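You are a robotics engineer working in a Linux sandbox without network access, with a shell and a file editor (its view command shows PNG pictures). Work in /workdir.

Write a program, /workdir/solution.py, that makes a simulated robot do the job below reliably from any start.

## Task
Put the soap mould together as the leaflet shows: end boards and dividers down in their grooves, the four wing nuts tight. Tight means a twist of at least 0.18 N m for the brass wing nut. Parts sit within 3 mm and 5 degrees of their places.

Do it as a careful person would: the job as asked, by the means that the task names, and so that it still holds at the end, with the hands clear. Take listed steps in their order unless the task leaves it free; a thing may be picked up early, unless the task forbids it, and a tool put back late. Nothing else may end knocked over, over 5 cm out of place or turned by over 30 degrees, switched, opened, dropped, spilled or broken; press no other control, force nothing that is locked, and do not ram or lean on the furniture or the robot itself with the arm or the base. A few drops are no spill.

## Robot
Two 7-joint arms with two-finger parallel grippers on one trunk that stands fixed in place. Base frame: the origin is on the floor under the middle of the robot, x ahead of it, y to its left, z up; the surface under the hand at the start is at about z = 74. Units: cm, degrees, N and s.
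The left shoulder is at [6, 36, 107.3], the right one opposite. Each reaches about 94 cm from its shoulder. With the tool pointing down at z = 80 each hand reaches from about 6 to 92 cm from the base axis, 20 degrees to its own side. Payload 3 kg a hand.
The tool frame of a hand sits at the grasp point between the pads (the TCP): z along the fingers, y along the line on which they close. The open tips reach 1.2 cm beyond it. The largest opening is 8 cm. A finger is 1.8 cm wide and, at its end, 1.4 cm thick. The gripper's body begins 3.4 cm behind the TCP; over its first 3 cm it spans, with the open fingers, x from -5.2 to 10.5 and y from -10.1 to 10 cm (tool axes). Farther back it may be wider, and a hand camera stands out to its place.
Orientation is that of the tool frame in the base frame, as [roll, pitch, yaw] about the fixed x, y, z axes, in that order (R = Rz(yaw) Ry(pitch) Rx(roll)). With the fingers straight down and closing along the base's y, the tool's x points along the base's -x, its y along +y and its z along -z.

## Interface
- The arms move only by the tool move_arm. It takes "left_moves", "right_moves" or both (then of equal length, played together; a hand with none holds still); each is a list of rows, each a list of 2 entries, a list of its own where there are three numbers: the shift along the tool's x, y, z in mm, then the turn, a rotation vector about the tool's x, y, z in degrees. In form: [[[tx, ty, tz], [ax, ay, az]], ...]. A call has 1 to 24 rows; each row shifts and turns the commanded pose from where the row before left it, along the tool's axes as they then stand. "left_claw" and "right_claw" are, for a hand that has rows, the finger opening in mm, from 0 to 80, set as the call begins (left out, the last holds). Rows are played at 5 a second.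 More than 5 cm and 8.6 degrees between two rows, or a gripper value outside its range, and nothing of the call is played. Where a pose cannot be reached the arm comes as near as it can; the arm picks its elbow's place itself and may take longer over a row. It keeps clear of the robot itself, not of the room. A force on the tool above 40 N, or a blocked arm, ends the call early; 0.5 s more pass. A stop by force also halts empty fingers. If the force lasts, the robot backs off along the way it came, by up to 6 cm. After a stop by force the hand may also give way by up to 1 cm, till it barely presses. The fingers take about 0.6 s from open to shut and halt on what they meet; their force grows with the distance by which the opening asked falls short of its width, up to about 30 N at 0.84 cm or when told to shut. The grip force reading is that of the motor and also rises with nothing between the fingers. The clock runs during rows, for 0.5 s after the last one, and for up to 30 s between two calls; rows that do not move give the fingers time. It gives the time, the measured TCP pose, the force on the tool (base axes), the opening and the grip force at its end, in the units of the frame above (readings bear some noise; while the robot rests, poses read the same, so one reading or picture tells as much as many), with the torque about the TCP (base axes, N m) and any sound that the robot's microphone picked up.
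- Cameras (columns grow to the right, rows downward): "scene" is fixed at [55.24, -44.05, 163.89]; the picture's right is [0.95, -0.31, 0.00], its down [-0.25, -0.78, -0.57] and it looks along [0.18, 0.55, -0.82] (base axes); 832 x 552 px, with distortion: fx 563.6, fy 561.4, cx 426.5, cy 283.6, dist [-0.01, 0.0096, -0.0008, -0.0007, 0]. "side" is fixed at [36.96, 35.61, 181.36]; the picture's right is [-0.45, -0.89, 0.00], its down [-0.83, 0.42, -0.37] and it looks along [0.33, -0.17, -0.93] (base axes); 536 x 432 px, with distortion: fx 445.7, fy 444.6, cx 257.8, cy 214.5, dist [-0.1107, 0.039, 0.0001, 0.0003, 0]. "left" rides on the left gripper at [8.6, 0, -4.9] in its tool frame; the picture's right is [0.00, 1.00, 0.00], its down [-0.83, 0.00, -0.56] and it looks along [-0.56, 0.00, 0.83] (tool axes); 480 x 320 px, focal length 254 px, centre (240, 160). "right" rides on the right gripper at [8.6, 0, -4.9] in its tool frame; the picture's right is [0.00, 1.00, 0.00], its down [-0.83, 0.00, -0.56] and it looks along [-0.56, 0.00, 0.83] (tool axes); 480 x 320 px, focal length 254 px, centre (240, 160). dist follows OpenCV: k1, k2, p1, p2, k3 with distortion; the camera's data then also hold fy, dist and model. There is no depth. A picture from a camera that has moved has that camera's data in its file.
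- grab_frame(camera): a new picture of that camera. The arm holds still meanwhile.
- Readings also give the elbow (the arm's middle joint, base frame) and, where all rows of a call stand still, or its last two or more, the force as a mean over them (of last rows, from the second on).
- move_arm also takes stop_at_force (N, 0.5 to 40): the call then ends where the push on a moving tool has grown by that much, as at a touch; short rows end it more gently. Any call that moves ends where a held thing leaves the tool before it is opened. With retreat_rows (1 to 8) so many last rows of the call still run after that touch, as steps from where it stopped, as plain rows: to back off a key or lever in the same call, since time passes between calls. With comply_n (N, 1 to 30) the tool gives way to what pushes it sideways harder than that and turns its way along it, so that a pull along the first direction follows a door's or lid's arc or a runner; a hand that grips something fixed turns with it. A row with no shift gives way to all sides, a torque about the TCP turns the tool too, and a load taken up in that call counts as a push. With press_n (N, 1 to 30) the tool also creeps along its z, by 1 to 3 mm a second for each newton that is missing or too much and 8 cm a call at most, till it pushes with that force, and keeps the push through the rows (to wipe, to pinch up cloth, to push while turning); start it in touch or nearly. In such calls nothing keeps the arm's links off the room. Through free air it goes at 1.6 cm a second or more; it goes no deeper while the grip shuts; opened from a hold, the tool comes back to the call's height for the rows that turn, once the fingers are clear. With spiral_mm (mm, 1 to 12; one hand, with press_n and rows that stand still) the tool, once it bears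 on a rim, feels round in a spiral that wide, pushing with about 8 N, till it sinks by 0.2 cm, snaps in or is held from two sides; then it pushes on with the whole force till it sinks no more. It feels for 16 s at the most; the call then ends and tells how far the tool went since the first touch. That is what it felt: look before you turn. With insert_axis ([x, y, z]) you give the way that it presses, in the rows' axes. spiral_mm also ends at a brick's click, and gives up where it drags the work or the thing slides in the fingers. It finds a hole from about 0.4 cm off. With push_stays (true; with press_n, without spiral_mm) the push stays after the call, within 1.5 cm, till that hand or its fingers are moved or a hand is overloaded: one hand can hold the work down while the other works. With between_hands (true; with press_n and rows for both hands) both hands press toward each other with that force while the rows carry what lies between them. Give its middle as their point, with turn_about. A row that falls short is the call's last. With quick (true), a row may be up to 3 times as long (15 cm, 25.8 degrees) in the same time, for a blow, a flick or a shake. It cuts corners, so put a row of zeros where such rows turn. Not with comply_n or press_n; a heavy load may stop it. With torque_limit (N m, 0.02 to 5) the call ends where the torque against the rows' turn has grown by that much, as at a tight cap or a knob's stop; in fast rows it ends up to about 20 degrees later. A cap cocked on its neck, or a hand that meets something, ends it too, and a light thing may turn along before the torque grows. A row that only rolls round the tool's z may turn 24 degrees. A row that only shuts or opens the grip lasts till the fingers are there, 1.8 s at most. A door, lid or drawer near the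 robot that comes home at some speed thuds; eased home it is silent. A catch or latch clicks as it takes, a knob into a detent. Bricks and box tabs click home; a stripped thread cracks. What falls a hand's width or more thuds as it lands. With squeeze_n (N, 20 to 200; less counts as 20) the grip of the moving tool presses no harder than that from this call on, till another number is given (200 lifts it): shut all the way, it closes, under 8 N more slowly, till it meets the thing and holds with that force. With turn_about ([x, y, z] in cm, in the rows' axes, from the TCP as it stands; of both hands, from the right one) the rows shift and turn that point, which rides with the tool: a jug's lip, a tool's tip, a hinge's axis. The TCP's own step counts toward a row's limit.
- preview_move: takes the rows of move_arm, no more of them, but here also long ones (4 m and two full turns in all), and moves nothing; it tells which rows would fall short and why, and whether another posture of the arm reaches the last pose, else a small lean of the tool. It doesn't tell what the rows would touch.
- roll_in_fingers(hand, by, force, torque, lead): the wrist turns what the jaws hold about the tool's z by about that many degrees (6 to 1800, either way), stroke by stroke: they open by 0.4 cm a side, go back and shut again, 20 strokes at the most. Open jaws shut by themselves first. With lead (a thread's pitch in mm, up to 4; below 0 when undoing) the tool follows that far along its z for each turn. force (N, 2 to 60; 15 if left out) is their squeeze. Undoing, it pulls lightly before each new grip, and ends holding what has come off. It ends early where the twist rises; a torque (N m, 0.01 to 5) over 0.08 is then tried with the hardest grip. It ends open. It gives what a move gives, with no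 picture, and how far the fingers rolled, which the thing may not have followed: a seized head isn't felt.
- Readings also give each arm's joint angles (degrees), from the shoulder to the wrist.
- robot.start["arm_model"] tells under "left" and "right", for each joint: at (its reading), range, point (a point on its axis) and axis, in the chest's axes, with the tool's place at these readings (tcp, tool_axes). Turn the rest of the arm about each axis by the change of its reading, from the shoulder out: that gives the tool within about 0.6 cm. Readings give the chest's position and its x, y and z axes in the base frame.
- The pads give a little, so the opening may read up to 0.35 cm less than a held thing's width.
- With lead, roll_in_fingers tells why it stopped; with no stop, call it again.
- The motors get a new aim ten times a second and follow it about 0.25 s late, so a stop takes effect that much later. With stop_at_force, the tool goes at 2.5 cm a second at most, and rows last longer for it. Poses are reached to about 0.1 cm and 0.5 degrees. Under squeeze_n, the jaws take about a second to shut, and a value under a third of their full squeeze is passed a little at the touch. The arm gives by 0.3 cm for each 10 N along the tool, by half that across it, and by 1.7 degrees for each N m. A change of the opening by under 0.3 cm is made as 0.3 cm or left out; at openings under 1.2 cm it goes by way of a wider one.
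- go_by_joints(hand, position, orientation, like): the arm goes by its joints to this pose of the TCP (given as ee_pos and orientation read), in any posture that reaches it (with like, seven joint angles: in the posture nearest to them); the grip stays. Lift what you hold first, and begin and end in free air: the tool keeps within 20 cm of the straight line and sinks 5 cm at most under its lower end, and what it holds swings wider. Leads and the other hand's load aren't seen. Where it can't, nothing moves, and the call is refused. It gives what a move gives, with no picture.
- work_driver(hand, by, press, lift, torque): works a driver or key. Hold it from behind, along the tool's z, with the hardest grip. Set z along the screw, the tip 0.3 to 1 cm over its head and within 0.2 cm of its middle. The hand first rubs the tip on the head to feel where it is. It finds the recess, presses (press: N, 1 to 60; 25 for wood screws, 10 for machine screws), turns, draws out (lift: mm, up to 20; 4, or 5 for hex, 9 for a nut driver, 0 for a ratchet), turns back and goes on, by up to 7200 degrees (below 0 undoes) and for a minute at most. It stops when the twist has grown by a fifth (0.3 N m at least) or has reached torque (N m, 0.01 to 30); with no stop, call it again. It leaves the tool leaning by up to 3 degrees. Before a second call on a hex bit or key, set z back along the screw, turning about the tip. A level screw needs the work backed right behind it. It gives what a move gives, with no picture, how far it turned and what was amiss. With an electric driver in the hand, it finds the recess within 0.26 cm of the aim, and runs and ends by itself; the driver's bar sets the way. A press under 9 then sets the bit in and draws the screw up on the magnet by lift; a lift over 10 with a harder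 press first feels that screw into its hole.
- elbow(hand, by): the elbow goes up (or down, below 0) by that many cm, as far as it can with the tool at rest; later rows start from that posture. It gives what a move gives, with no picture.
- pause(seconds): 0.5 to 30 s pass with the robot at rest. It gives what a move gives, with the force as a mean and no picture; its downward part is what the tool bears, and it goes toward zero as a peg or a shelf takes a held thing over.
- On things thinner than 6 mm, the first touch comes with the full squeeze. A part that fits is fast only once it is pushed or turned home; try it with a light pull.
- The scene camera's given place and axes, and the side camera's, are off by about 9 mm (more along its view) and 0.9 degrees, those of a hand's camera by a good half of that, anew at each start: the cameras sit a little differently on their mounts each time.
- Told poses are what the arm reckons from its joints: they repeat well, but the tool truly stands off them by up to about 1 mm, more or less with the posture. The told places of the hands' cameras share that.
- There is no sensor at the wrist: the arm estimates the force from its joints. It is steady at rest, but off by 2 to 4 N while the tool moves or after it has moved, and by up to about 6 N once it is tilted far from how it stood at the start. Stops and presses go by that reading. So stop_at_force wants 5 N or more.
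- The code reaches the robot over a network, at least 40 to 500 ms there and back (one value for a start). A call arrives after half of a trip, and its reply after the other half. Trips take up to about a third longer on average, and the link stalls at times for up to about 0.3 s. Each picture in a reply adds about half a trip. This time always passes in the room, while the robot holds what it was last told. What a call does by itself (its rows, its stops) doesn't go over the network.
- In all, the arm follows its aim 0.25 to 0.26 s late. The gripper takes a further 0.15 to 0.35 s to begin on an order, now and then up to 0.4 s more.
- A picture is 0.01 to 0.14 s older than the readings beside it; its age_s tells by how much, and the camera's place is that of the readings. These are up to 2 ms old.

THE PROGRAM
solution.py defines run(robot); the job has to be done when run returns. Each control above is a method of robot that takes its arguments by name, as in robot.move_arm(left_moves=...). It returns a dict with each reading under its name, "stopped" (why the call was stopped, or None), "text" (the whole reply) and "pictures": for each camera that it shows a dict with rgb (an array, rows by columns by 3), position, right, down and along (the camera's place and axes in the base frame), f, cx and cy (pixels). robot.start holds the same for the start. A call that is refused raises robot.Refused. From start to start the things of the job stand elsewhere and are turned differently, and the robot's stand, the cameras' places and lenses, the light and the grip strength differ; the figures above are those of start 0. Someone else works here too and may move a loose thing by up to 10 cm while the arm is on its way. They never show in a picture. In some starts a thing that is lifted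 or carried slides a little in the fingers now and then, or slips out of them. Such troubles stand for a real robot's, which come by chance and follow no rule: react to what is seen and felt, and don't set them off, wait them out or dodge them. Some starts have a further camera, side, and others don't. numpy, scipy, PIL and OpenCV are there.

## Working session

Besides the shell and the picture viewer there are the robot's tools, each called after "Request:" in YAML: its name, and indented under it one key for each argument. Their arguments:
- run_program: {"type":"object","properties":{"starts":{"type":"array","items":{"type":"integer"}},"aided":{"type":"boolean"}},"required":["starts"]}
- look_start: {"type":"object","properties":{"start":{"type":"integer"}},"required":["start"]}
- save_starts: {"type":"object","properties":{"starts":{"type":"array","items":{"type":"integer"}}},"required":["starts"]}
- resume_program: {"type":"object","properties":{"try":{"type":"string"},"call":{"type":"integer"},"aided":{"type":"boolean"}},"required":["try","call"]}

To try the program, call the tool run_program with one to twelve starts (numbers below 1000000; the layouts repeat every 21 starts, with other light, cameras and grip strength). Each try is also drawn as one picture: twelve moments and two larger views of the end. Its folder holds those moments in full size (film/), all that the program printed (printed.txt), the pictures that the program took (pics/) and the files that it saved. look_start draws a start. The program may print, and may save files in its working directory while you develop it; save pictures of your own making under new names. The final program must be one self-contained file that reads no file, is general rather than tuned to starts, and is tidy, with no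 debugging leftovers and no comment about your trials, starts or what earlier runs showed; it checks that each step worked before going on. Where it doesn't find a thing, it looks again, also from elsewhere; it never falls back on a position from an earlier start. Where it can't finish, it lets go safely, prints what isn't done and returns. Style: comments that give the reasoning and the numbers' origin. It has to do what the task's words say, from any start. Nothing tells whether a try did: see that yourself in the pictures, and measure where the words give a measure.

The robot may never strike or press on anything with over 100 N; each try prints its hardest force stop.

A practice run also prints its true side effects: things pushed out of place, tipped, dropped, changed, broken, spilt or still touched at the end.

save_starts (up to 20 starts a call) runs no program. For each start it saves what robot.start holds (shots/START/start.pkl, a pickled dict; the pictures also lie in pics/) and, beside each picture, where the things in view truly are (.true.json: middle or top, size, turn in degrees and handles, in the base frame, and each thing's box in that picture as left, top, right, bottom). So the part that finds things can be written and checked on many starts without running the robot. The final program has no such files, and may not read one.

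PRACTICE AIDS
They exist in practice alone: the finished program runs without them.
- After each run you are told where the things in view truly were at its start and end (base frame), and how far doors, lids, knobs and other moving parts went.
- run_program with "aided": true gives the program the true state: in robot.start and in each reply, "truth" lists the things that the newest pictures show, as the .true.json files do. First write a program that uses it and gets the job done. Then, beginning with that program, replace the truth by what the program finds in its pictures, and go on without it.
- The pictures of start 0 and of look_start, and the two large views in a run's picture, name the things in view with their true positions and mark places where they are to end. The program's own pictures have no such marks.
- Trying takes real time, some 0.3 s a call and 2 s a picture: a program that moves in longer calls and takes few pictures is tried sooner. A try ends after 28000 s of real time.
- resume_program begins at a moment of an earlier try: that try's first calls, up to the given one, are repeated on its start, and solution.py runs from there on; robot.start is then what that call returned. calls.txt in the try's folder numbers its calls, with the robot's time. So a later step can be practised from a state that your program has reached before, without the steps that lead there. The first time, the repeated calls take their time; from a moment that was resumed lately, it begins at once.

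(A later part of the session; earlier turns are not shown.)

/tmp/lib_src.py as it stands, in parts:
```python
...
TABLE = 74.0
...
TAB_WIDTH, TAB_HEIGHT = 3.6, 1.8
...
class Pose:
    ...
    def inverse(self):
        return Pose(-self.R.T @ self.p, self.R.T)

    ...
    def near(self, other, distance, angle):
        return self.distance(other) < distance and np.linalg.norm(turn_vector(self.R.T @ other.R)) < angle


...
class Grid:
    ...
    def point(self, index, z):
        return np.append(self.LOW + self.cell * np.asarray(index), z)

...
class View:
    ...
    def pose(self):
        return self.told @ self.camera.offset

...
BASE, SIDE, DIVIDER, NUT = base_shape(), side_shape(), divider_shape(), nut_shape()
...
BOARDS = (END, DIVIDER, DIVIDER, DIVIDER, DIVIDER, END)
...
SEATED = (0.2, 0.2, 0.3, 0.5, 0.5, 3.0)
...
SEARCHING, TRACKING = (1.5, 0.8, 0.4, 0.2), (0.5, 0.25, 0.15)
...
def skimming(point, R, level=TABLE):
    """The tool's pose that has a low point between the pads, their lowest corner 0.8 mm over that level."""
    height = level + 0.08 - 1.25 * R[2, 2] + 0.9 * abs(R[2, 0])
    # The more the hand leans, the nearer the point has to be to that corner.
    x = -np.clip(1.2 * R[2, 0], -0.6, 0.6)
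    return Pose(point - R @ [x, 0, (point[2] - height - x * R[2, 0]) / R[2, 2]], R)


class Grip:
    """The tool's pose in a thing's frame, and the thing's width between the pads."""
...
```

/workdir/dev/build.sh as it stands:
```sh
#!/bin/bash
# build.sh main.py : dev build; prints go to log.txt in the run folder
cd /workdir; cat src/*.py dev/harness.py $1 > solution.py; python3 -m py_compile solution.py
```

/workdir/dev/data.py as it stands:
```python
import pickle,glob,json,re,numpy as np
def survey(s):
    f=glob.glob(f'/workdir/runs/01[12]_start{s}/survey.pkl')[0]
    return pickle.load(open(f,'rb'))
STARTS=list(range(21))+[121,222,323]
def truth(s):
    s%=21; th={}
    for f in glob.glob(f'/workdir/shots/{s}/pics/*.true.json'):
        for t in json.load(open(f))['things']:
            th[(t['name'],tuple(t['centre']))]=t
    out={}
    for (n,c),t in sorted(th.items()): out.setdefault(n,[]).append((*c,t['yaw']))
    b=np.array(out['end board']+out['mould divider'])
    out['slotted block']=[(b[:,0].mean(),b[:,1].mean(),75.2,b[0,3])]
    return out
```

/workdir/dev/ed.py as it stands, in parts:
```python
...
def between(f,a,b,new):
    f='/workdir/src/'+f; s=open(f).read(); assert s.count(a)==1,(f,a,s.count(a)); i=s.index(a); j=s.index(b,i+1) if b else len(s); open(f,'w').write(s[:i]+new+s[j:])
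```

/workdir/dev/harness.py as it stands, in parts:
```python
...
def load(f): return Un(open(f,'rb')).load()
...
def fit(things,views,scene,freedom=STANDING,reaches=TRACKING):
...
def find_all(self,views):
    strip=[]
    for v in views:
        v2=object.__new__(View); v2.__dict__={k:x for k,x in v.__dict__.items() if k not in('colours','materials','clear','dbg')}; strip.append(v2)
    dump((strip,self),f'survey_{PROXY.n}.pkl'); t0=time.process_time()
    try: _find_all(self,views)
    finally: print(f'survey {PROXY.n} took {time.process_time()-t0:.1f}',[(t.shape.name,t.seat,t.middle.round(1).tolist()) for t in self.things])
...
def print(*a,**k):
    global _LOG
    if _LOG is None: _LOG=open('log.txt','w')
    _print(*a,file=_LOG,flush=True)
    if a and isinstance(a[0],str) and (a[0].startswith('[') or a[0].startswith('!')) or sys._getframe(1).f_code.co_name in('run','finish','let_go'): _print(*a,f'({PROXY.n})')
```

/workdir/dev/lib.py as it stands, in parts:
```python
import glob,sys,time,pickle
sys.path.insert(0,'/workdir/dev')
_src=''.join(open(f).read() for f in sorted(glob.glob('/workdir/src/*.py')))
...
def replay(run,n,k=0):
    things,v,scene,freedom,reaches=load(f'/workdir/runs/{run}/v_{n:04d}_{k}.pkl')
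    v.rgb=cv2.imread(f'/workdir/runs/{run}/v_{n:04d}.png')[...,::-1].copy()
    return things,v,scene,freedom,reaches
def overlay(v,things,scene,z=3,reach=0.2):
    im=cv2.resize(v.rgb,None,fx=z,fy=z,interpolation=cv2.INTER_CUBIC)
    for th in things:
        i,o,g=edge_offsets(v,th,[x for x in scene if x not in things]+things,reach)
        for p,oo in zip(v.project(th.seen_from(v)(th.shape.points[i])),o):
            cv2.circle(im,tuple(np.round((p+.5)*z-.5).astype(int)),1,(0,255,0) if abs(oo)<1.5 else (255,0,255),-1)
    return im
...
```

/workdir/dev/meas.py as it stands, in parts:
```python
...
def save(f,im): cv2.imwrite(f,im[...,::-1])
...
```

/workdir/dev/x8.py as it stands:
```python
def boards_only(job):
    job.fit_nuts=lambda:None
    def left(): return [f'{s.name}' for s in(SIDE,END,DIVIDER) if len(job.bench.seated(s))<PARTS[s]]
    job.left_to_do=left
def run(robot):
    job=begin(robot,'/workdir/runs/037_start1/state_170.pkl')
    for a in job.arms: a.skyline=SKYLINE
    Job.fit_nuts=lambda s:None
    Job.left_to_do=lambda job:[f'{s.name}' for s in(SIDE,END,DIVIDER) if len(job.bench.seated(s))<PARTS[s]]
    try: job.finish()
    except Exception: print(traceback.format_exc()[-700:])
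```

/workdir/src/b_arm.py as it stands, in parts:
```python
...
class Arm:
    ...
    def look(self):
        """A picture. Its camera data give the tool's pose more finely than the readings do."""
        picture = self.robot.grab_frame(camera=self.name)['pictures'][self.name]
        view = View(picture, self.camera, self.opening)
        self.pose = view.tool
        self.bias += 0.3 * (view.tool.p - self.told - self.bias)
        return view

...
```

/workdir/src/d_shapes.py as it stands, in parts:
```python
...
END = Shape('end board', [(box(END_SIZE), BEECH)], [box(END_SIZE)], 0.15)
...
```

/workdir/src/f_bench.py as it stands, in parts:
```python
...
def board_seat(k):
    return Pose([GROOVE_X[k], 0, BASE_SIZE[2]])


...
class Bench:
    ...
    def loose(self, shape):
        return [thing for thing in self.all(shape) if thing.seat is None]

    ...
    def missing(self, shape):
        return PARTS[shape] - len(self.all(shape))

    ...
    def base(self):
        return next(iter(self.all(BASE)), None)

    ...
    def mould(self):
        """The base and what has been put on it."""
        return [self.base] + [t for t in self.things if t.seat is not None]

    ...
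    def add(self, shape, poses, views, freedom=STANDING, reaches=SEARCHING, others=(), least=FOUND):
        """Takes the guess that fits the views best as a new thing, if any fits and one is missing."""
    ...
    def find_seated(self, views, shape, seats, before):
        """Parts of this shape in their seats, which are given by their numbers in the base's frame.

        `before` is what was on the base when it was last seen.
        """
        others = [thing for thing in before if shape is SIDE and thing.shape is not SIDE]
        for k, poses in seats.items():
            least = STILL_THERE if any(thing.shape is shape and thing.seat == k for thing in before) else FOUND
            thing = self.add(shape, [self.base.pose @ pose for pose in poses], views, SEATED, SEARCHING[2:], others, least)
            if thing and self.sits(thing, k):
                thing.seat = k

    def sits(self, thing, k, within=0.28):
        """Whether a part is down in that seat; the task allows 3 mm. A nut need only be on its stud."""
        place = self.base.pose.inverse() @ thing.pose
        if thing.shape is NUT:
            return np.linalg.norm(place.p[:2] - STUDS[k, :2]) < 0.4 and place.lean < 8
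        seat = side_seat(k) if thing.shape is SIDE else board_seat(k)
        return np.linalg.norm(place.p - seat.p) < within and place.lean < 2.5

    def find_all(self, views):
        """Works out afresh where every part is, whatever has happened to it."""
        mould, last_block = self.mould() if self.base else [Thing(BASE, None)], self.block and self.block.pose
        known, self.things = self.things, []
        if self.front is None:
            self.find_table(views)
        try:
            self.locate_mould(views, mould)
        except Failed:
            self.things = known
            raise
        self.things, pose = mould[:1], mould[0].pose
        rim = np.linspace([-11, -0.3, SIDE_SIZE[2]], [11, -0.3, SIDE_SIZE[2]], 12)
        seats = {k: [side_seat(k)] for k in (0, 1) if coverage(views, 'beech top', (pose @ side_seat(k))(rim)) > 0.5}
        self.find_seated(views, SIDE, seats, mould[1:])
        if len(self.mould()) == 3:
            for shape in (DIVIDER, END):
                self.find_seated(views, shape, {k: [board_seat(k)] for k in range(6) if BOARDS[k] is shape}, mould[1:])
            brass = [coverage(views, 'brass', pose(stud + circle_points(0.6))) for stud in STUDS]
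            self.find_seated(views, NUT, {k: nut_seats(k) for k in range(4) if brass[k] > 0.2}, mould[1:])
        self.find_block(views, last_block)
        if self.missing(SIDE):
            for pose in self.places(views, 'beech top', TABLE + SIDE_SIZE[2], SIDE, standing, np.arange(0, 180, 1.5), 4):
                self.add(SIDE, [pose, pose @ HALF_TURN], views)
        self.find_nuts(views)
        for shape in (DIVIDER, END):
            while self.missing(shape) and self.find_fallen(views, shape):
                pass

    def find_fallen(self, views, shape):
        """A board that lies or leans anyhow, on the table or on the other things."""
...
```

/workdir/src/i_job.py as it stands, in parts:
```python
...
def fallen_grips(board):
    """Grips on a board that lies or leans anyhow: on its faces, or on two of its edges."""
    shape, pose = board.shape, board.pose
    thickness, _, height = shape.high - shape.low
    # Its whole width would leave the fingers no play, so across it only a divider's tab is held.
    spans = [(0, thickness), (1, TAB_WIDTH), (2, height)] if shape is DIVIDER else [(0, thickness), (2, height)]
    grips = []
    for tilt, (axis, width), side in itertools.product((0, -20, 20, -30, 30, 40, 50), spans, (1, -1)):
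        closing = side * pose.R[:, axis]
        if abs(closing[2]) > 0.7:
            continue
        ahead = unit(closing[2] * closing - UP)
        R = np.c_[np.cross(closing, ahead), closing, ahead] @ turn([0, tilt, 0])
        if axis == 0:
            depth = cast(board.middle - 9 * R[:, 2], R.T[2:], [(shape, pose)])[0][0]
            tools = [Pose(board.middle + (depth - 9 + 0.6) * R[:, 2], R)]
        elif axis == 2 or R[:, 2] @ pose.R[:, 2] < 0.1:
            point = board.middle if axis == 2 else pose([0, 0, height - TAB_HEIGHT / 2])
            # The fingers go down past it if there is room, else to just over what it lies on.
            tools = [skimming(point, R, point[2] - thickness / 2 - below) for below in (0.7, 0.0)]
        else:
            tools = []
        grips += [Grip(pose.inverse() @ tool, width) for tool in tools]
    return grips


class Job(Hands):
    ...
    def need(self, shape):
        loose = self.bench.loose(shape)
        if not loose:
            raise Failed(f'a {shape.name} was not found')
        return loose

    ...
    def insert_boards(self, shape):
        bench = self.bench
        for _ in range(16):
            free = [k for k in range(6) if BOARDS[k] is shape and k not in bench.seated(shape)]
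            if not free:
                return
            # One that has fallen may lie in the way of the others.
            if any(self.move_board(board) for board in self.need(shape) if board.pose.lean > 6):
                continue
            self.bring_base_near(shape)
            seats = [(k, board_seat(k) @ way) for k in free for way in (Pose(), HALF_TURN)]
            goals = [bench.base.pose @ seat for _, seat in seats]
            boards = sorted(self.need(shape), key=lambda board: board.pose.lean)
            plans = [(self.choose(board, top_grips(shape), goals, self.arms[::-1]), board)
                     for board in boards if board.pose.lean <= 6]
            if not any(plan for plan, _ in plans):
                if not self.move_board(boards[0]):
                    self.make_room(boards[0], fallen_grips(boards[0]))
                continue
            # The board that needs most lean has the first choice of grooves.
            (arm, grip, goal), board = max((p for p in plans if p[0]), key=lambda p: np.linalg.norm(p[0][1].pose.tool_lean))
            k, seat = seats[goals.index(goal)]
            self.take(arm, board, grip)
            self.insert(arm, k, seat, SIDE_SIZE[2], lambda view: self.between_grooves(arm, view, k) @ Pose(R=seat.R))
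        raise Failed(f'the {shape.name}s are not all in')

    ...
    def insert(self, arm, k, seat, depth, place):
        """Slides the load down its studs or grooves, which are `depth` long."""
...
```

```bash
cd /workdir/runs/039_start1; python3 - <<'E'
import json,glob,cv2,numpy as np
L=[]
for f in sorted(glob.glob('pics/*_right.json')):
    d=json.load(open(f)); p=np.array(d['position'])
    if np.linalg.norm(p[:2]-[60.5,-25])<12 and p[2]<90: L.append(f[:-5]+'.png'); print(f,p)
ims=[cv2.resize(cv2.imread(f)[100:320,75:405],(495,330),interpolation=cv2.INTER_CUBIC) for f in L[:4]]
cv2.imwrite('/tmp/s.png',np.vstack([np.hstack(ims[:2]),np.hstack(ims[2:4])]))
E
grep "grip<close_on\|^Looking" log.txt | tail -12 | sed 's/ q\[[^]]*\]//; s/  */ /g' | cut -c1-130
```

```text
pics/329_right.json [ 66.47 -27.36  89.84]
pics/333_right.json [ 66.56 -27.32  83.86]
pics/359_right.json [ 70.12 -27.24  83.28]
pics/365_right.json [ 70.05 -27.28  77.25]
pics/419_right.json [ 57.49 -24.49  84.91]
pics/464_right.json [ 69.95 -27.35  83.19]
pics/469_right.json [ 70.05 -27.32  77.23]
pics/570_right.json [ 57.41 -24.45  84.92]
pics/617_right.json [ 70.05 -27.28  83.19]
pics/622_right.json [ 70.02 -27.25  77.22]
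288 t543.4 r grip<close_on n6 p[ 66.03 -18.73 79. ] e[ 0.08 -0. 0.06] F[-0.2 0.6 2.5] Tz0.02 o0.94
317 t591.6 r grip<close_on n6 p[ 60.52 -25.17 75.57] e[ 0.02 -0.02 0.05] F[0.1 0.9 1.1] Tz-0.11 o3.09
Looking again: the fingers missed the divider.
368 t704.9 r grip<close_on n6 p[ 60.84 -25.25 75.6 ] e[-0.01 0. -0. ] F[2.3 1.5 0.6] Tz-0.13 o3.09
Looking again: the fingers missed the divider.
416 t814.7 r grip<close_on n6 p[ 60.53 -25.14 75.54] e[ 0.05 0.02 -0.02] F[-0.3 0.5 0.8] Tz-0.1 o3.09
Looking again: the fingers missed the divider.
Looking again: the divider is not where it was.
513 t1025.7 r grip<close_on n6 p[ 60.78 -25.15 75.63] e[-0.06 0.06 0.02] F[1.8 0.8 0.8] Tz-0.06 o3.09
Looking again: the fingers missed the divider.
563 t1136.1 r grip<close_on n6 p[ 60.47 -25.16 75.55] e[-0.02 -0.06 0. ] F[1.4 1.4 0.7] Tz-0.04 o3.09
Looking again: the fingers missed the divider.
```

View /tmp/s.png

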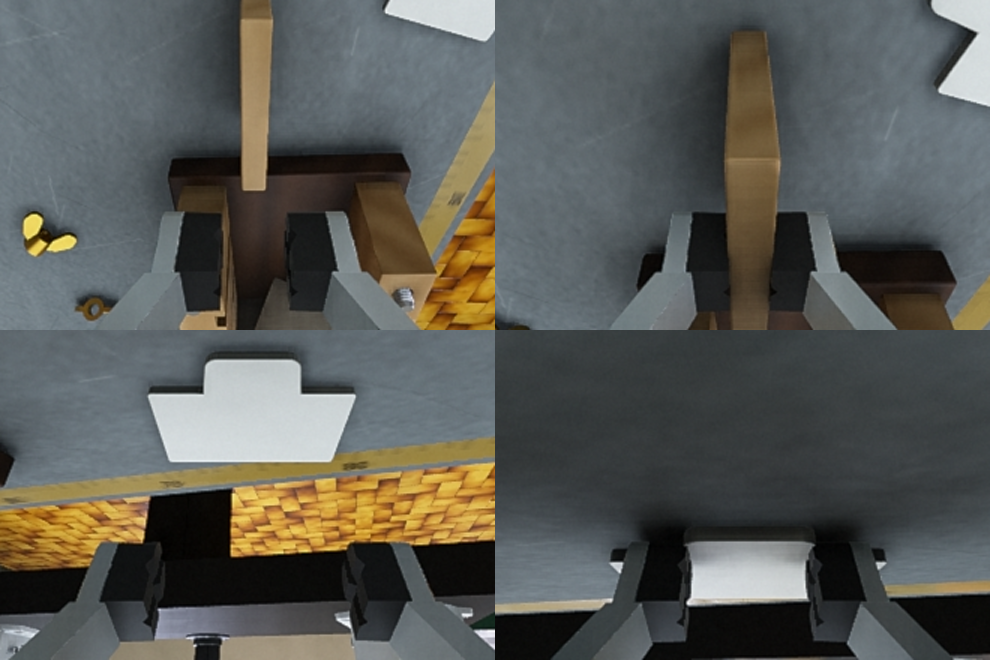

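```bash
cd /workdir; dev/lg 039_start1 458 463 170 | grep -v "^survey"; grep "fit divider" runs/039_start1/log.txt | cut -c1-130; python3 - <<'E'
import sys,re; sys.path.insert(0,'/workdir/dev'); from ed import *
sub('i_job.py','''    # Its whole width would leave the fingers no play, so across it only a divider's tab is held.
    spans = [(0, thickness), (1, TAB_WIDTH), (2, height)] if shape is DIVIDER else [(0, thickness), (2, height)]
''','''    # Its whole width would leave the fingers no play, so across it only a divider's tab is held.
    # The pads sink 3 mm deeper than usual into the tab's thin edges.
    spans = [(0, thickness)] + [(1, TAB_WIDTH - 0.3)] * (shape is DIVIDER) + [(2, height)]
''')
sub('i_job.py','Grip(pose.inverse() @ tool, width) for','Grip(pose.inverse() @ tool, width, 0.7) for')
sub('i_job.py',"    # The pads sink 3 mm deeper than usual into the tab's thin edges.\n","    # Between the pads that tab reads 3 mm narrower than other things of its width.\n")
E
python3 -c "
import cv2; cv2.imwrite('/tmp/s.png',cv2.resize(cv2.imread('/workdir/runs/039_start1/fit_0463.jpg'),(720,480)))"
```

```text
 base [62.14 2.64 74.15] [0.93]
== mount_sides 459 t=888.1 []
== insert_boards 459 t=888.1 ['end board']
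== insert_boards 459 t=888.1 ['divider']
== move_board 459 t=888.1 ['divider']
== take 459 t=888.1 ['left', 'divider']
460 t914.6 l park<use n11 p[62.15 56.06 99.96] e[0.15 0.06 -0.04] F[-1.1 0.7 -2.6] Tz0.06 o7.96
462 t920.8 l t<close_on n14 p[61.94 -1.03 89.12] e[0.02 -0.08 0.03] F[0.3 0.7 -1.6] Tz0.05 o1.55
 fit divider share 0.39 [65. -0.48 78.9] r[41.58 -40.91 -45.36] d[-0.02 0.09 0.] [0. -0. 1.67]
Looking again: the divider is not where it was.
== let_go 463 t=920.8 []
    fit divider  share 0.90 [ 54.5  -23.79  74.16] r[10.11 89.57 -9.81] d[-0.06  0.04 -0.03] [-0.   -0.   -0.21]
    fit divider  share 0.90 [ 54.5  -23.83  74.18] r[120.57 -13.64 120.86] d[-0.06 -0.02 -0.02] [-0.  0. -0.]
    fit divider  share 0.90 [ 54.48 -23.79  74.19] r[10.18 89.53 -9.96] d[-0.07  0.04  0.01] [-0.    0.   -0.04]
    fit divider  share 0.39 [65.   -0.48 78.9 ] r[ 41.58 -40.91 -45.36] d[-0.02  0.09  0.  ] [ 0.   -0.    1.67]
    fit divider  share 0.90 [ 54.49 -23.8   74.19] r[120.74 -13.41 120.79] d[-0.07  0.01 -0.01] [ 0.    0.   -0.03]
    fit divider  share 0.92 [ 54.47 -23.8   74.19] r[ 9.68 89.6  -9.48] d[-0.07  0.02 -0.  ] [-0.   -0.    0.02]
```

View /tmp/s.png

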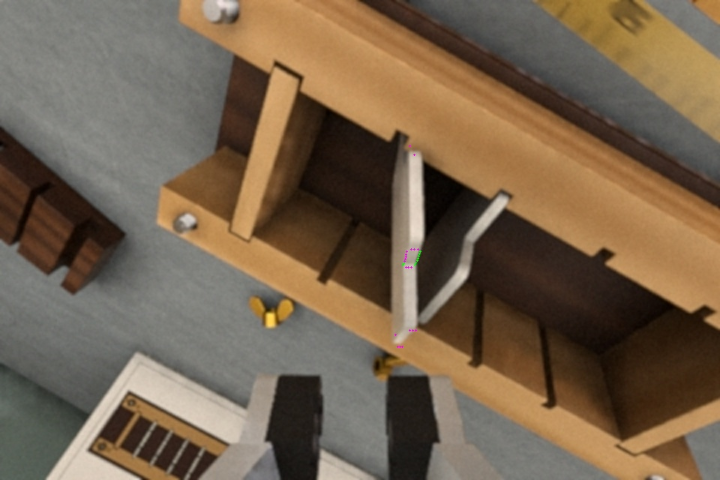

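```bash
cd /workdir; python3 - <<'E'
import sys,re; sys.path.insert(0,'/workdir/dev'); from ed import *
between('d_shapes.py','            flank = planes[entries','    return depth, look','''            upward = np.clip(planes[entries[hit].argmax(1), :3] @ pose.R[2], 0, 1)[:, None]
            depth[near[hit]], look[near[hit]] = entry[hit], upward * looks[0] + (1 - upward) * looks[1]
''')
E
cat > dev/t_sv.py <<'E'
from lib import *
import builtins
_p=builtins.print
for f in sys.argv[1:]:
    views,b=load(f); t0=time.time(); L=[]
    builtins.print=lambda *a,**k:L.append(a)
    b.find_all(views); builtins.print=_p
    print(f[-28:],round(time.time()-t0),' '.join(f'{a[1][0]}{a[2].round().astype(int).tolist()}:{max(a[3]):.2f}'.replace(' ','') for a in L if a[0]=='  add' and a[1] in('divider','end board') and max(a[3])>.3), '|',''.join(t.shape.name[0]+str(t.seat if t.seat is not None else '') for t in b.things if t.shape in(END,DIVIDER)))
E
cd dev; python3 t_sv.py ../runs/039_start1/survey_{282,360}.pkl ../runs/039_start1/survey_4*.pkl  ../runs/037_start14/survey_203.pkl; ../dev/py <<'E'
things,v,scene,fr,re=replay('039_start1',463); print(fit(things,[v],scene,fr,re))
Image.fromarray(overlay(v,things,scene,2)[150:500,350:750]).save('/tmp/s.png')
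E
```

```text
ns/039_start1/survey_282.pkl 27 d[62,1,79]:0.53 e[61,13,78]:1.00 d[83,-28,78]:0.91 d[58,-25,74]:0.98 d[62,-2,81]:0.91 d[61,-1,77]:0.47 e[66,-19,77]:0.77 | e5ddde
ns/039_start1/survey_360.pkl 26 d[62,1,79]:0.50 e[63,-8,78]:0.97 e[61,13,78]:1.00 d[83,-28,78]:0.94 d[58,-25,74]:0.98 d[62,-1,81]:0.93 d[61,0,79]:0.43 | e0e5ddd
ns/039_start1/survey_409.pkl 26 d[62,1,79]:0.49 e[63,-8,78]:0.97 e[61,13,78]:1.00 d[83,-28,78]:0.92 d[58,-25,74]:0.97 d[62,-1,81]:0.93 | e0e5ddd
ns/039_start1/survey_459.pkl 25 d[62,1,79]:0.49 e[63,-8,78]:0.97 e[61,13,78]:1.00 d[83,-28,78]:0.91 d[62,-1,81]:0.93 d[58,-25,74]:0.98 d[61,0,77]:0.44 | e0e5ddd
s/037_start14/survey_203.pkl 19 d[62,2,79]:0.82 d[82,-31,78]:0.94 d[81,-27,78]:0.90 d[79,-19,78]:0.88 e[62,-8,81]:0.88 e[68,4,84]:0.85 | d2dddee
0.6981132075471698
```

```bash
cd /workdir; python3 - <<'E'
import sys,re; sys.path.insert(0,'/workdir/dev'); from ed import *
sub('f_bench.py','''            thing = self.add(shape, [self.base.pose @ pose for pose in poses], views, SEATED, SEARCHING[2:], others, least)
            if thing and self.sits(thing, k):
                thing.seat = k
''','''            self.add(shape, [self.base.pose @ pose for pose in poses], views, SEATED, SEARCHING[2:], others, least)
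            for thing in self.loose(shape):
                if self.sits(thing, k):
                    thing.seat = k
''')
sub('f_bench.py','''        if len(self.mould()) == 3:
            for shape in (DIVIDER, END):
                self.find_seated(views, shape, {k: [board_seat(k)] for k in range(6) if BOARDS[k] is shape}, mould[1:])
''','''        framed = len(self.mould()) == 3
        grooves = {shape: {k: [board_seat(k)] for k in range(6) if framed and BOARDS[k] is shape} for shape in (DIVIDER, END)}
        for shape, seats in grooves.items():
            self.find_seated(views, shape, seats, mould[1:])
        if framed:
''')
sub('f_bench.py','''        for shape in (DIVIDER, END):
            while self.missing(shape) and self.find_fallen(views, shape):
                pass
''','''        for shape, seats in grooves.items():
            while self.missing(shape) and self.find_fallen(views, shape):
                # It may have hidden one that is in its grooves.
                self.find_seated(views, shape, seats, mould[1:])
''')
E
cd dev; python3 t_sv.py ../runs/039_start1/survey_{282,360}.pkl; cd ..; dev/build.sh dev/x8.py
```

```text
ns/039_start1/survey_282.pkl 26 d[62,1,79]:0.53 e[61,13,78]:1.00 d[83,-28,78]:0.91 d[58,-25,74]:0.98 d[62,1,79]:0.53 d[62,-2,81]:0.91 d[62,1,79]:0.78 e[66,-19,77]:0.77 | e5dddd2e
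ns/039_start1/survey_360.pkl 21 d[62,1,79]:0.50 e[63,-8,78]:0.97 e[61,13,78]:1.00 d[83,-28,78]:0.94 d[58,-25,74]:0.98 d[62,1,79]:0.50 d[62,-1,81]:0.93 d[62,1,79]:0.78 | e0e5dddd2
```

Request:
resume_program:
  try: "037_start1"
  call: 170

```text
start 1: the program ran to its end; ended at 1380 s after 553 calls; force stops 0; side effects: none; picture: runs/040_start1/film.png
truly, at the start (base frame, cm): mould base middle [62.2, 2.6, 77.8], turned 96.0 degrees; mould side middle [73.0, 27.6, 76.6], turned -4.0 degrees; mould side middle [80.7, 41.4, 76.6], turned -3.0 degrees; end board middle [85.0, -20.3, 77.4], turned -105.0 degrees; mould divider middle [84.0, -24.2, 78.3], turned -105.0 degrees; mould divider middle [83.0, -28.1, 78.3], turned -105.0 degrees; mould divider middle [81.9, -31.9, 78.3], turned -105.0 degrees; mould divider middle [80.9, -35.8, 78.3], turned -105.0 degrees; end board middle [79.9, -39.7, 77.4], turned -105.0 degrees; brass wing nut middle [77.1, 5.7, 74.6], turned -179.0 degrees; brass wing nut middle [71.7, 48.2, 74.6], turned -135.0 degrees; brass wing nut middle [76.8, 33.9, 74.6], turned 170.0 degrees; brass wing nut middle [78.8, -4.2, 74.6], turned -51.0 degrees; slotted block middle [82.4, -30.0, 75.2], turned -105.0 degrees
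truly, at the end (base frame, cm): mould base middle [62.2, 2.6, 77.8], turned 96.0 degrees; mould side middle [57.4, 2.2, 78.4], turned -85.0 degrees; mould side middle [66.8, 3.1, 78.4], turned 95.0 degrees; end board middle [61.2, 12.8, 78.4], turned -84.0 degrees; mould divider middle [62.0, -1.5, 80.8], turned -59.0 degrees; mould divider middle [83.0, -28.1, 78.3], turned -105.0 degrees; mould divider middle [62.4, 0.7, 79.3], turned -84.0 degrees; mould divider middle [58.0, -24.6, 74.2], turned -13.0 degrees; end board middle [67.9, -25.6, 76.6], turned -179.0 degrees; brass wing nut middle [77.1, 5.7, 74.6], turned -179.0 degrees; brass wing nut middle [71.7, 48.2, 74.6], turned -135.0 degrees; brass wing nut middle [76.8, 33.9, 74.6], turned 170.0 degrees; brass wing nut middle [78.8, -4.2, 74.6], turned -51.0 degrees; slotted block middle [82.4, -30.0, 75.2], turned -105.0 degrees
Looking again: the right arm did not get to [ 68.  -24.   80.6]: stopped in row 3 (right hand): the held thing left the tool; the commanded pose is now the measured one. (251)
Looking again: the right arm did not get to [ 71.5 -29.1  79.8]: stopped in row 4 (right hand): the held thing left the tool; the commanded pose is now the measured one. (316)
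Looking again: no hand can take the end board. (359)
Looking again: no hand can take the end board. (400)
Looking again: the right arm did not get to [ 68.  -25.8  80.7]: stopped in row 3 (right hand): the held thing left the tool; the commanded pose is now the measured one. (558)
Looking again: the right arm did not get to [ 68.  -25.8  80.7]: stopped in row 5 (right hand): the held thing left the tool; the commanded pose is now the measured one. (718)
Not done: end board, divider. (723)
```

```bash
cd /workdir; grep -v "travel<survey\|^  add \|^  base\|park<\|line_up\|slid" runs/040_start1/log.txt | sed 's/ q\[[^]]*\]//; s/  */ /g; s/\[ /[/g; s/ \]/]/g; s/stopped in row/row/; s/travel</t</; s/move</m</' | sed "s/('wing nut[^)]*)[, ]*//g; s/\[('base.*'side', 1, [^)]*),/../" | awk '/== move_board/{f=1} /== insert /{f=0} /== survey/{f=0} f||/^survey/' | cut -c1-260 | grep -v "m<close_on\|m<let_go\|grip<let_go" | head -75
```

```text
survey 208 took 19.0 .. ('slotted block', None, [82.5, -30.0, 75.2]), ('end board', None, [80.1, -39.7, 77.4]), ('divider', None, [82.9, -28.0, 78.3]), ('end board', None, [85.0, -20.3, 77.4]), ('divider', None, [58.0, -24.6, 74.2]), ('divider', None, [62.1, -
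== move_board 229 t=404.4 ['end board']
== take 229 t=404.4 ['right', 'end board']
231 t413.9 r t<close_on n30 p[80.03 -39.74 85.33] e[-0.05 -0.09 -0.06] F[-1.5 1.2 1.2] Tz-0.06 o2.44
 fit slotted block+2 share 0.99 [82.46 -29.95 74.02] r[0. 0. 75.18] d[-0.04 -0.01 0.] [0. 0. 0.23]
 fit end board share 1.00 [80.09 -39.69 74.78] r[-0.07 -0.02 75.34] d[0.02 -0.02 -0.01] [0. 0. 0.01]
234 t418.3 r m<lower n10 p[80.08 -39.72 79.39] e[-0. -0.03 0.] F[0.4 1. 1.1] Tz-0.03 o2.44
235 t420.7 r grip<close_on n6 p[80.08 -39.71 79.4] e[-0.01 -0.02 0.01] F[0.4 1. 1.4] Tz-0.05 o1.01
 fit end board held share 1.00 [-0.1 -0. 4.64] r[0.5 -0.65 -90.05] d[-0.11 -0. 0.04] [-0.09 -0.73 -0.05]
237 t426.3 r t<put_down n22 p[67.97 -24.04 80.59] e[-0.03 -0.04 -0.01] F[-0.4 1.7 0.7] Tz0.01 o1.01
 fit end board held share 1.00 [-0.1 -0.02 4.74] r[0.09 -0.05 -90.1] d[0. -0.01 0.1] [0.12 0.64 -0.05]
 fit end board held share 1.00 [0.01 -0.02 4.61] r[0.06 0.04 -90.1] d[-0. -0.02 0.] [0.06 -0.01 -0.1]
239 t428.6 r m<lower n5 p[67.98 -24.03 78.6] e[-0.02 -0.03 -0.] F[-0.5 1.3 1.4] Tz0.08 o1.01
241 t430.9 r grip<release n4 p[67.97 -24.04 78.6] e[-0.03 -0.03 0.] F[-0.5 1.1 1.3] Tz0.09 o2.39
242 t432.5 r m<release n4 p[67.97 -24.06 85.53] e[-0.03 -0.05 -0.07] F[-0.3 0.5 0.3] Tz-0.08 o2.39
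== move_board 242 t=432.5 ['end board']
== take 242 t=432.5 ['right', 'end board']
245 t443.4 r t<close_on n16 p[67.93 -23.98 84.63] e[-0.04 0.03 0.03] F[-0.6 1.1 1.2] Tz-0.02 o2.39
 fit end board share 0.78 [67.96 -24.03 73.98] r[0.02 0.05 -0.83] d[-0. -0.02 -0.02] [0. 0. -1.01]
248 t447.8 r m<lower n10 p[67.98 -24.05 78.69] e[0.01 -0.02 0.12] F[-0.7 1.1 1.] Tz0.0 o2.39
249 t450.2 r grip<close_on n6 p[67.98 -24.05 78.7] e[0.01 -0.02 0.12] F[-0.9 1.2 1.3] Tz0.0 o1.01
 fit end board held share 1.00 [-0.14 -0.02 4.73] r[0.72 -0.63 -90.09] d[-0.16 -0.02 0.02] [0.05 -1.07 -0.09]
251 t452.0 r t<put_down n13 p[67.94 -23.96 85.57] e[-0.06 0.04 4.97] F[0.5 -0.5 2.1] Tz-0.21 o0.0 STOP row 3 (right hand): the held thing left the tool; the comma
Looking again: the right arm did not get to [68. -24. 80.6]: row 3 (right hand): the held thing left the tool; the commanded pose is now the measured one.
== let_go 251 t=452.0 []
survey 294 took 23.7 .. ('divider', 2, [62.4, 0.7, 79.3]), ('end board', 5, [61.1, 12.8, 78.4]), ('slotted block', None, [82.5, -30.0, 75.2]), ('divider', None, [82.9, -28.0, 78.3]), ('divider', None, [58.0, -24.6, 74.2]), ('divider', None, [62.1, -1.5, 80.8])
== move_board 294 t=519.8 ['end board']
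== take 294 t=519.8 ['right', 'end board']
296 t551.0 r t<close_on n17 p[70.87 -23.75 81.21] e[-0.02 -0.05 -0.09] F[-1. 1.5 0.3] Tz-0.12 o6.59
 fit end board share 1.00 [73.49 -23.62 74.41] r[-127.69 -1.1 126.84] d[0. 0.07 -0.07] [-0. 0. 0.17]
299 t555.3 r m<lower n10 p[70.88 -23.65 75.33] e[-0.01 -0.01 0.1] F[0.4 2.1 4.2] Tz0.06 o6.59
300 t558.0 r grip<close_on n6 p[70.9 -23.66 75.34] e[0.01 -0.02 0.11] F[1.1 1.6 3.3] Tz0.01 o5.12
 fit end board held share 1.00 [-0. -2.6 0.89] r[-69.33 -69.4 -69.38] d[0.05 -0. -0.03] [-0.08 0.47 -0.06]
302 t561.9 r t<put_down n13 p[68. -24.02 77.31] e[0.01 -0.02 -0.07] F[-0.1 1.2 0.7] Tz-0.05 o5.12
 fit end board held share 1.00 [-0.03 -2.61 0.86] r[-68.94 -69.98 -69.9] d[-0.03 -0.01 -0.03] [-0. -0.76 0.05]
 fit end board held share 1.00 [-0.06 -2.61 0.91] r[-69.08 -69.74 -69.72] d[-0.01 -0.01 -0.01] [-0.06 0. -0.04]
304 t564.3 r m<lower n6 p[68.03 -24.02 75.33] e[0.04 -0.02 -0.06] F[0.5 1.8 1.3] Tz-0.07 o5.12
306 t566.7 r grip<release n4 p[68.02 -24.01 75.35] e[0.02 -0.01 -0.03] F[0.4 1.8 1.5] Tz-0.07 o6.64
307 t568.3 r m<release n4 p[68.01 -23.99 82.3] e[0.01 0.01 -0.08] F[0.1 -0.6 0.7] Tz-0.15 o6.64
== move_board 307 t=568.3 ['end board']
== take 307 t=568.3 ['right', 'end board']
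308 t570.6 r t<close_on n7 p[68.03 -23.91 87.7] e[0.02 0.01 -0.05] F[0.7 -0.3 0.2] Tz-0.05 o6.64
310 t573.3 r t<close_on n4 p[67.99 -23.96 81.41] e[-0.02 -0.04 -0.08] F[0.8 -0.1 1.1] Tz-0.03 o6.64
 fit end board share 0.93 [70.61 -23.95 74.43] r[-127.5 -1.01 127.03] d[-0. 0. -0.01] [0. 0. 0.06]
313 t577.5 r m<lower n10 p[67.97 -23.89 75.56] e[-0.04 0.03 0.07] F[0.5 2.1 2.7] Tz-0.03 o6.64
314 t579.9 r grip<close_on n6 p[67.99 -24.02 75.54] e[-0.02 -0.1 0.05] F[0.2 -0.2 3.9] Tz-0.12 o5.12
 fit end board held share 1.00 [0.37 -2.6 1.01] r[-77.41 -54.69 -54.63] d[0.04 -0. -0.06] [0.01 -0.01 0.05]
316 t581.9 r t<put_down n21 p[67.97 -23.9 83.81] e[-3.5 5.18 -7.05] F[0.3 0.9 0.7] Tz-0.03 o0.0 STOP row 4 (right hand): the held thing left the tool; the comma
Looking again: the right arm did not get to [71.5 -29.1 79.8]: row 4 (right hand): the held thing left the tool; the commanded pose is now the measured one.
== let_go 316 t=581.9 []
survey 359 took 24.7 .. ('divider', 2, [62.4, 0.7, 79.4]), ('end board', 5, [61.1, 12.8, 78.4]), ('slotted block', None, [82.5, -30.0, 75.2]), ('divider', None, [82.9, -28.0, 78.3]), ('divider', None, [58.0, -24.6, 74.2]), ('divider', None, [62.1, -1.5, 80.8])
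== move_board 359 t=650.1 ['end board']
== move_board 359 t=650.1 ['end board']
== make_room 359 t=650.1 ['end board']
Looking again: no hand can take the end board.
== let_go 359 t=650.1 []
survey 400 took 23.7 .. ('divider', 2, [62.4, 0.7, 79.3]), ('end board', 5, [61.1, 12.8, 78.4]), ('slotted block', None, [82.5, -30.0, 75.2]), ('divider', None, [82.9, -28.0, 78.3]), ('divider', None, [58.0, -24.6, 74.2]), ('divider', None, [62.1, -1.5, 80.8])
== move_board 400 t=742.7 ['end board']
== move_board 400 t=742.7 ['end board']
== make_room 400 t=742.7 ['end board']
Looking again: no hand can take the end board.
== let_go 400 t=742.7 []
survey 442 took 24.3 .. ('divider', 2, [62.4, 0.7, 79.4]), ('end board', 5, [61.1, 12.8, 78.4]), ('slotted block', None, [82.5, -29.9, 75.2]), ('divider', None, [82.9, -28.0, 78.3]), ('divider', None, [58.0, -24.6, 74.2]), ('divider', None, [62.0, -1.5, 80.8])
== move_board 442 t=838.6 ['end board']
== take 442 t=838.6 ['right', 'end board']
445 t872.3 r t<close_on n14 p[67.91 -23.93 88.41] e[0.01 0.12 0.12] F[0.9 0.8 1.1] Tz-0.02 o6.59
447 t875.4 r t<close_on n4 p[67.84 -23.95 81.52] e[-0.06 0.1 0.01] F[-0.4 0.2 0.8] Tz-0.05 o6.59
 fit end board share 1.00 [70.5 -23.98 74.43] r[0.26 -90.51 -0.41] d[-0. 0.13 -0.04] [-0. -0. 0.04]
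450 t879.8 r m<lower n10 p[67.9 -23.83 75.56] e[0. 0.09 0.09] F[0.9 0.8 2.4] Tz0.05 o6.59
451 t882.2 r grip<close_on n6 p[67.87 -23.85 75.55] e[-0.03 0.07 0.07] F[0.4 0.2 0.8] Tz0.02 o5.12
 fit end board held share 1.00 [0.48 -2.61 0.99] r[-59.16 83.35 83.14] d[-0.05 -0.01 -0.02] [-0.15 -0.2 0.]
453 t887.6 r t<put_down n21 p[71.47 -28.95 90.81] e[0. 0.13 0.1] F[0.2 1.1 -0.4] Tz-0.44 o5.12
455 t891.1 r t<put_down n6 p[71.47 -29.03 79.82] e[0. 0.05 -0.02] F[-0.3 0.6 -0.9] Tz-0.25 o5.12
 fit end board held share 1.00 [0.48 -2.61 0.95] r[-58.87 83.86 83.63] d[0.01 0. -0.04] [-0.07 0.67 0.08]
 fit end board held share 0.88 [0.51 -2.61 0.99] r[-58.9 83.33 83.38] d[-0.02 -0.01 -0.02] [0.05 0.01 -0.02]
```

```bash
cd /workdir; python3 - <<'E'
import sys,re; sys.path.insert(0,'/workdir/dev'); from ed import *
sub('i_job.py','''            tools = [skimming(point, R, point[2] - thickness / 2 - below) for below in (0.7, 0.0)]
''','''            levels = {max(TABLE, point[2] - thickness / 2 - below) for below in (0.7, 0.0, -0.1)}
            tools = [skimming(point, R, level) for level in sorted(levels)]
''')
sub('i_job.py','for board in self.need(shape) if board.pose.lean > 6):','for board in bench.loose(END) + bench.loose(DIVIDER) if board.pose.lean > 6):')
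E
dev/build.sh dev/x8.py
cat > dev/lm <<'E'
#!/bin/bash
# lm run : the move_board parts of a log
grep -v "travel<survey\|^  add \|^  base\|park<\|line_up" /workdir/runs/$1/log.txt | sed 's/ q\[[^]]*\]//; s/  */ /g; s/\[ /[/g; s/ \]/]/g; s/stopped in row/row/; s/travel</t</; s/move</m</' | awk '/== move_board/{f=1} /== insert /{f=0} /== survey/{f=0} f' | grep -v "m<close_on\|m<let_go\|grip<let_go\|m<release\|== take\|== let_go\|grip<release" | cut -c1-${2:-130}
E
chmod +x dev/lm
```

```text
(no output)
```

Request:
resume_program:
  try: "037_start1"
  call: 170

```text
start 1: the program ran to its end; ended at 1287 s after 474 calls; force stops 0; side effects: none; picture: runs/041_start1/film.png
truly, at the start (base frame, cm): mould base middle [62.2, 2.6, 77.8], turned 96.0 degrees; mould side middle [73.0, 27.6, 76.6], turned -4.0 degrees; mould side middle [80.7, 41.4, 76.6], turned -3.0 degrees; end board middle [85.0, -20.3, 77.4], turned -105.0 degrees; mould divider middle [84.0, -24.2, 78.3], turned -105.0 degrees; mould divider middle [83.0, -28.1, 78.3], turned -105.0 degrees; mould divider middle [81.9, -31.9, 78.3], turned -105.0 degrees; mould divider middle [80.9, -35.8, 78.3], turned -105.0 degrees; end board middle [79.9, -39.7, 77.4], turned -105.0 degrees; brass wing nut middle [77.1, 5.7, 74.6], turned -179.0 degrees; brass wing nut middle [71.7, 48.2, 74.6], turned -135.0 degrees; brass wing nut middle [76.8, 33.9, 74.6], turned 170.0 degrees; brass wing nut middle [78.8, -4.2, 74.6], turned -51.0 degrees; slotted block middle [82.4, -30.0, 75.2], turned -105.0 degrees
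truly, at the end (base frame, cm): mould base middle [62.1, 2.6, 77.8], turned 95.0 degrees; mould side middle [57.4, 2.2, 78.4], turned -85.0 degrees; mould side middle [66.8, 3.1, 78.4], turned 95.0 degrees; end board middle [63.1, -7.6, 78.4], turned -85.0 degrees; mould divider middle [64.0, 30.0, 77.5], turned -180.0 degrees; mould divider middle [62.7, -3.3, 79.3], turned -84.0 degrees; mould divider middle [62.3, 0.6, 79.3], turned -84.0 degrees; mould divider middle [68.0, -20.6, 74.2], turned 90.0 degrees; end board middle [61.2, 12.9, 78.4], turned -85.0 degrees; brass wing nut middle [77.1, 5.7, 74.6], turned -179.0 degrees; brass wing nut middle [71.7, 48.2, 74.6], turned -135.0 degrees; brass wing nut middle [76.8, 33.9, 74.6], turned 170.0 degrees; brass wing nut middle [78.8, -4.2, 74.6], turned -51.0 degrees; slotted block middle [82.4, -30.0, 75.2], turned -105.0 degrees
Looking again: the right arm did not get to [ 68.  -25.4  82.2]: stopped in row 8 (right hand): the held thing left the tool; the commanded pose is now the measured one. (218)
Looking again: the divider is not where it was. (352)
Looking again: the divider is not where it was. (431)
Looking again: the divider is not where it was. (491)
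Looking again: the left hand met something at [ 67.4 -20.5  77. ]. (538)
Looking again: the left hand met something at [ 67.4 -20.5  77. ]. (589)
Looking again: the left hand met something at [ 67.5 -20.6  76.9]. (639)
Not done: divider. (644)
```

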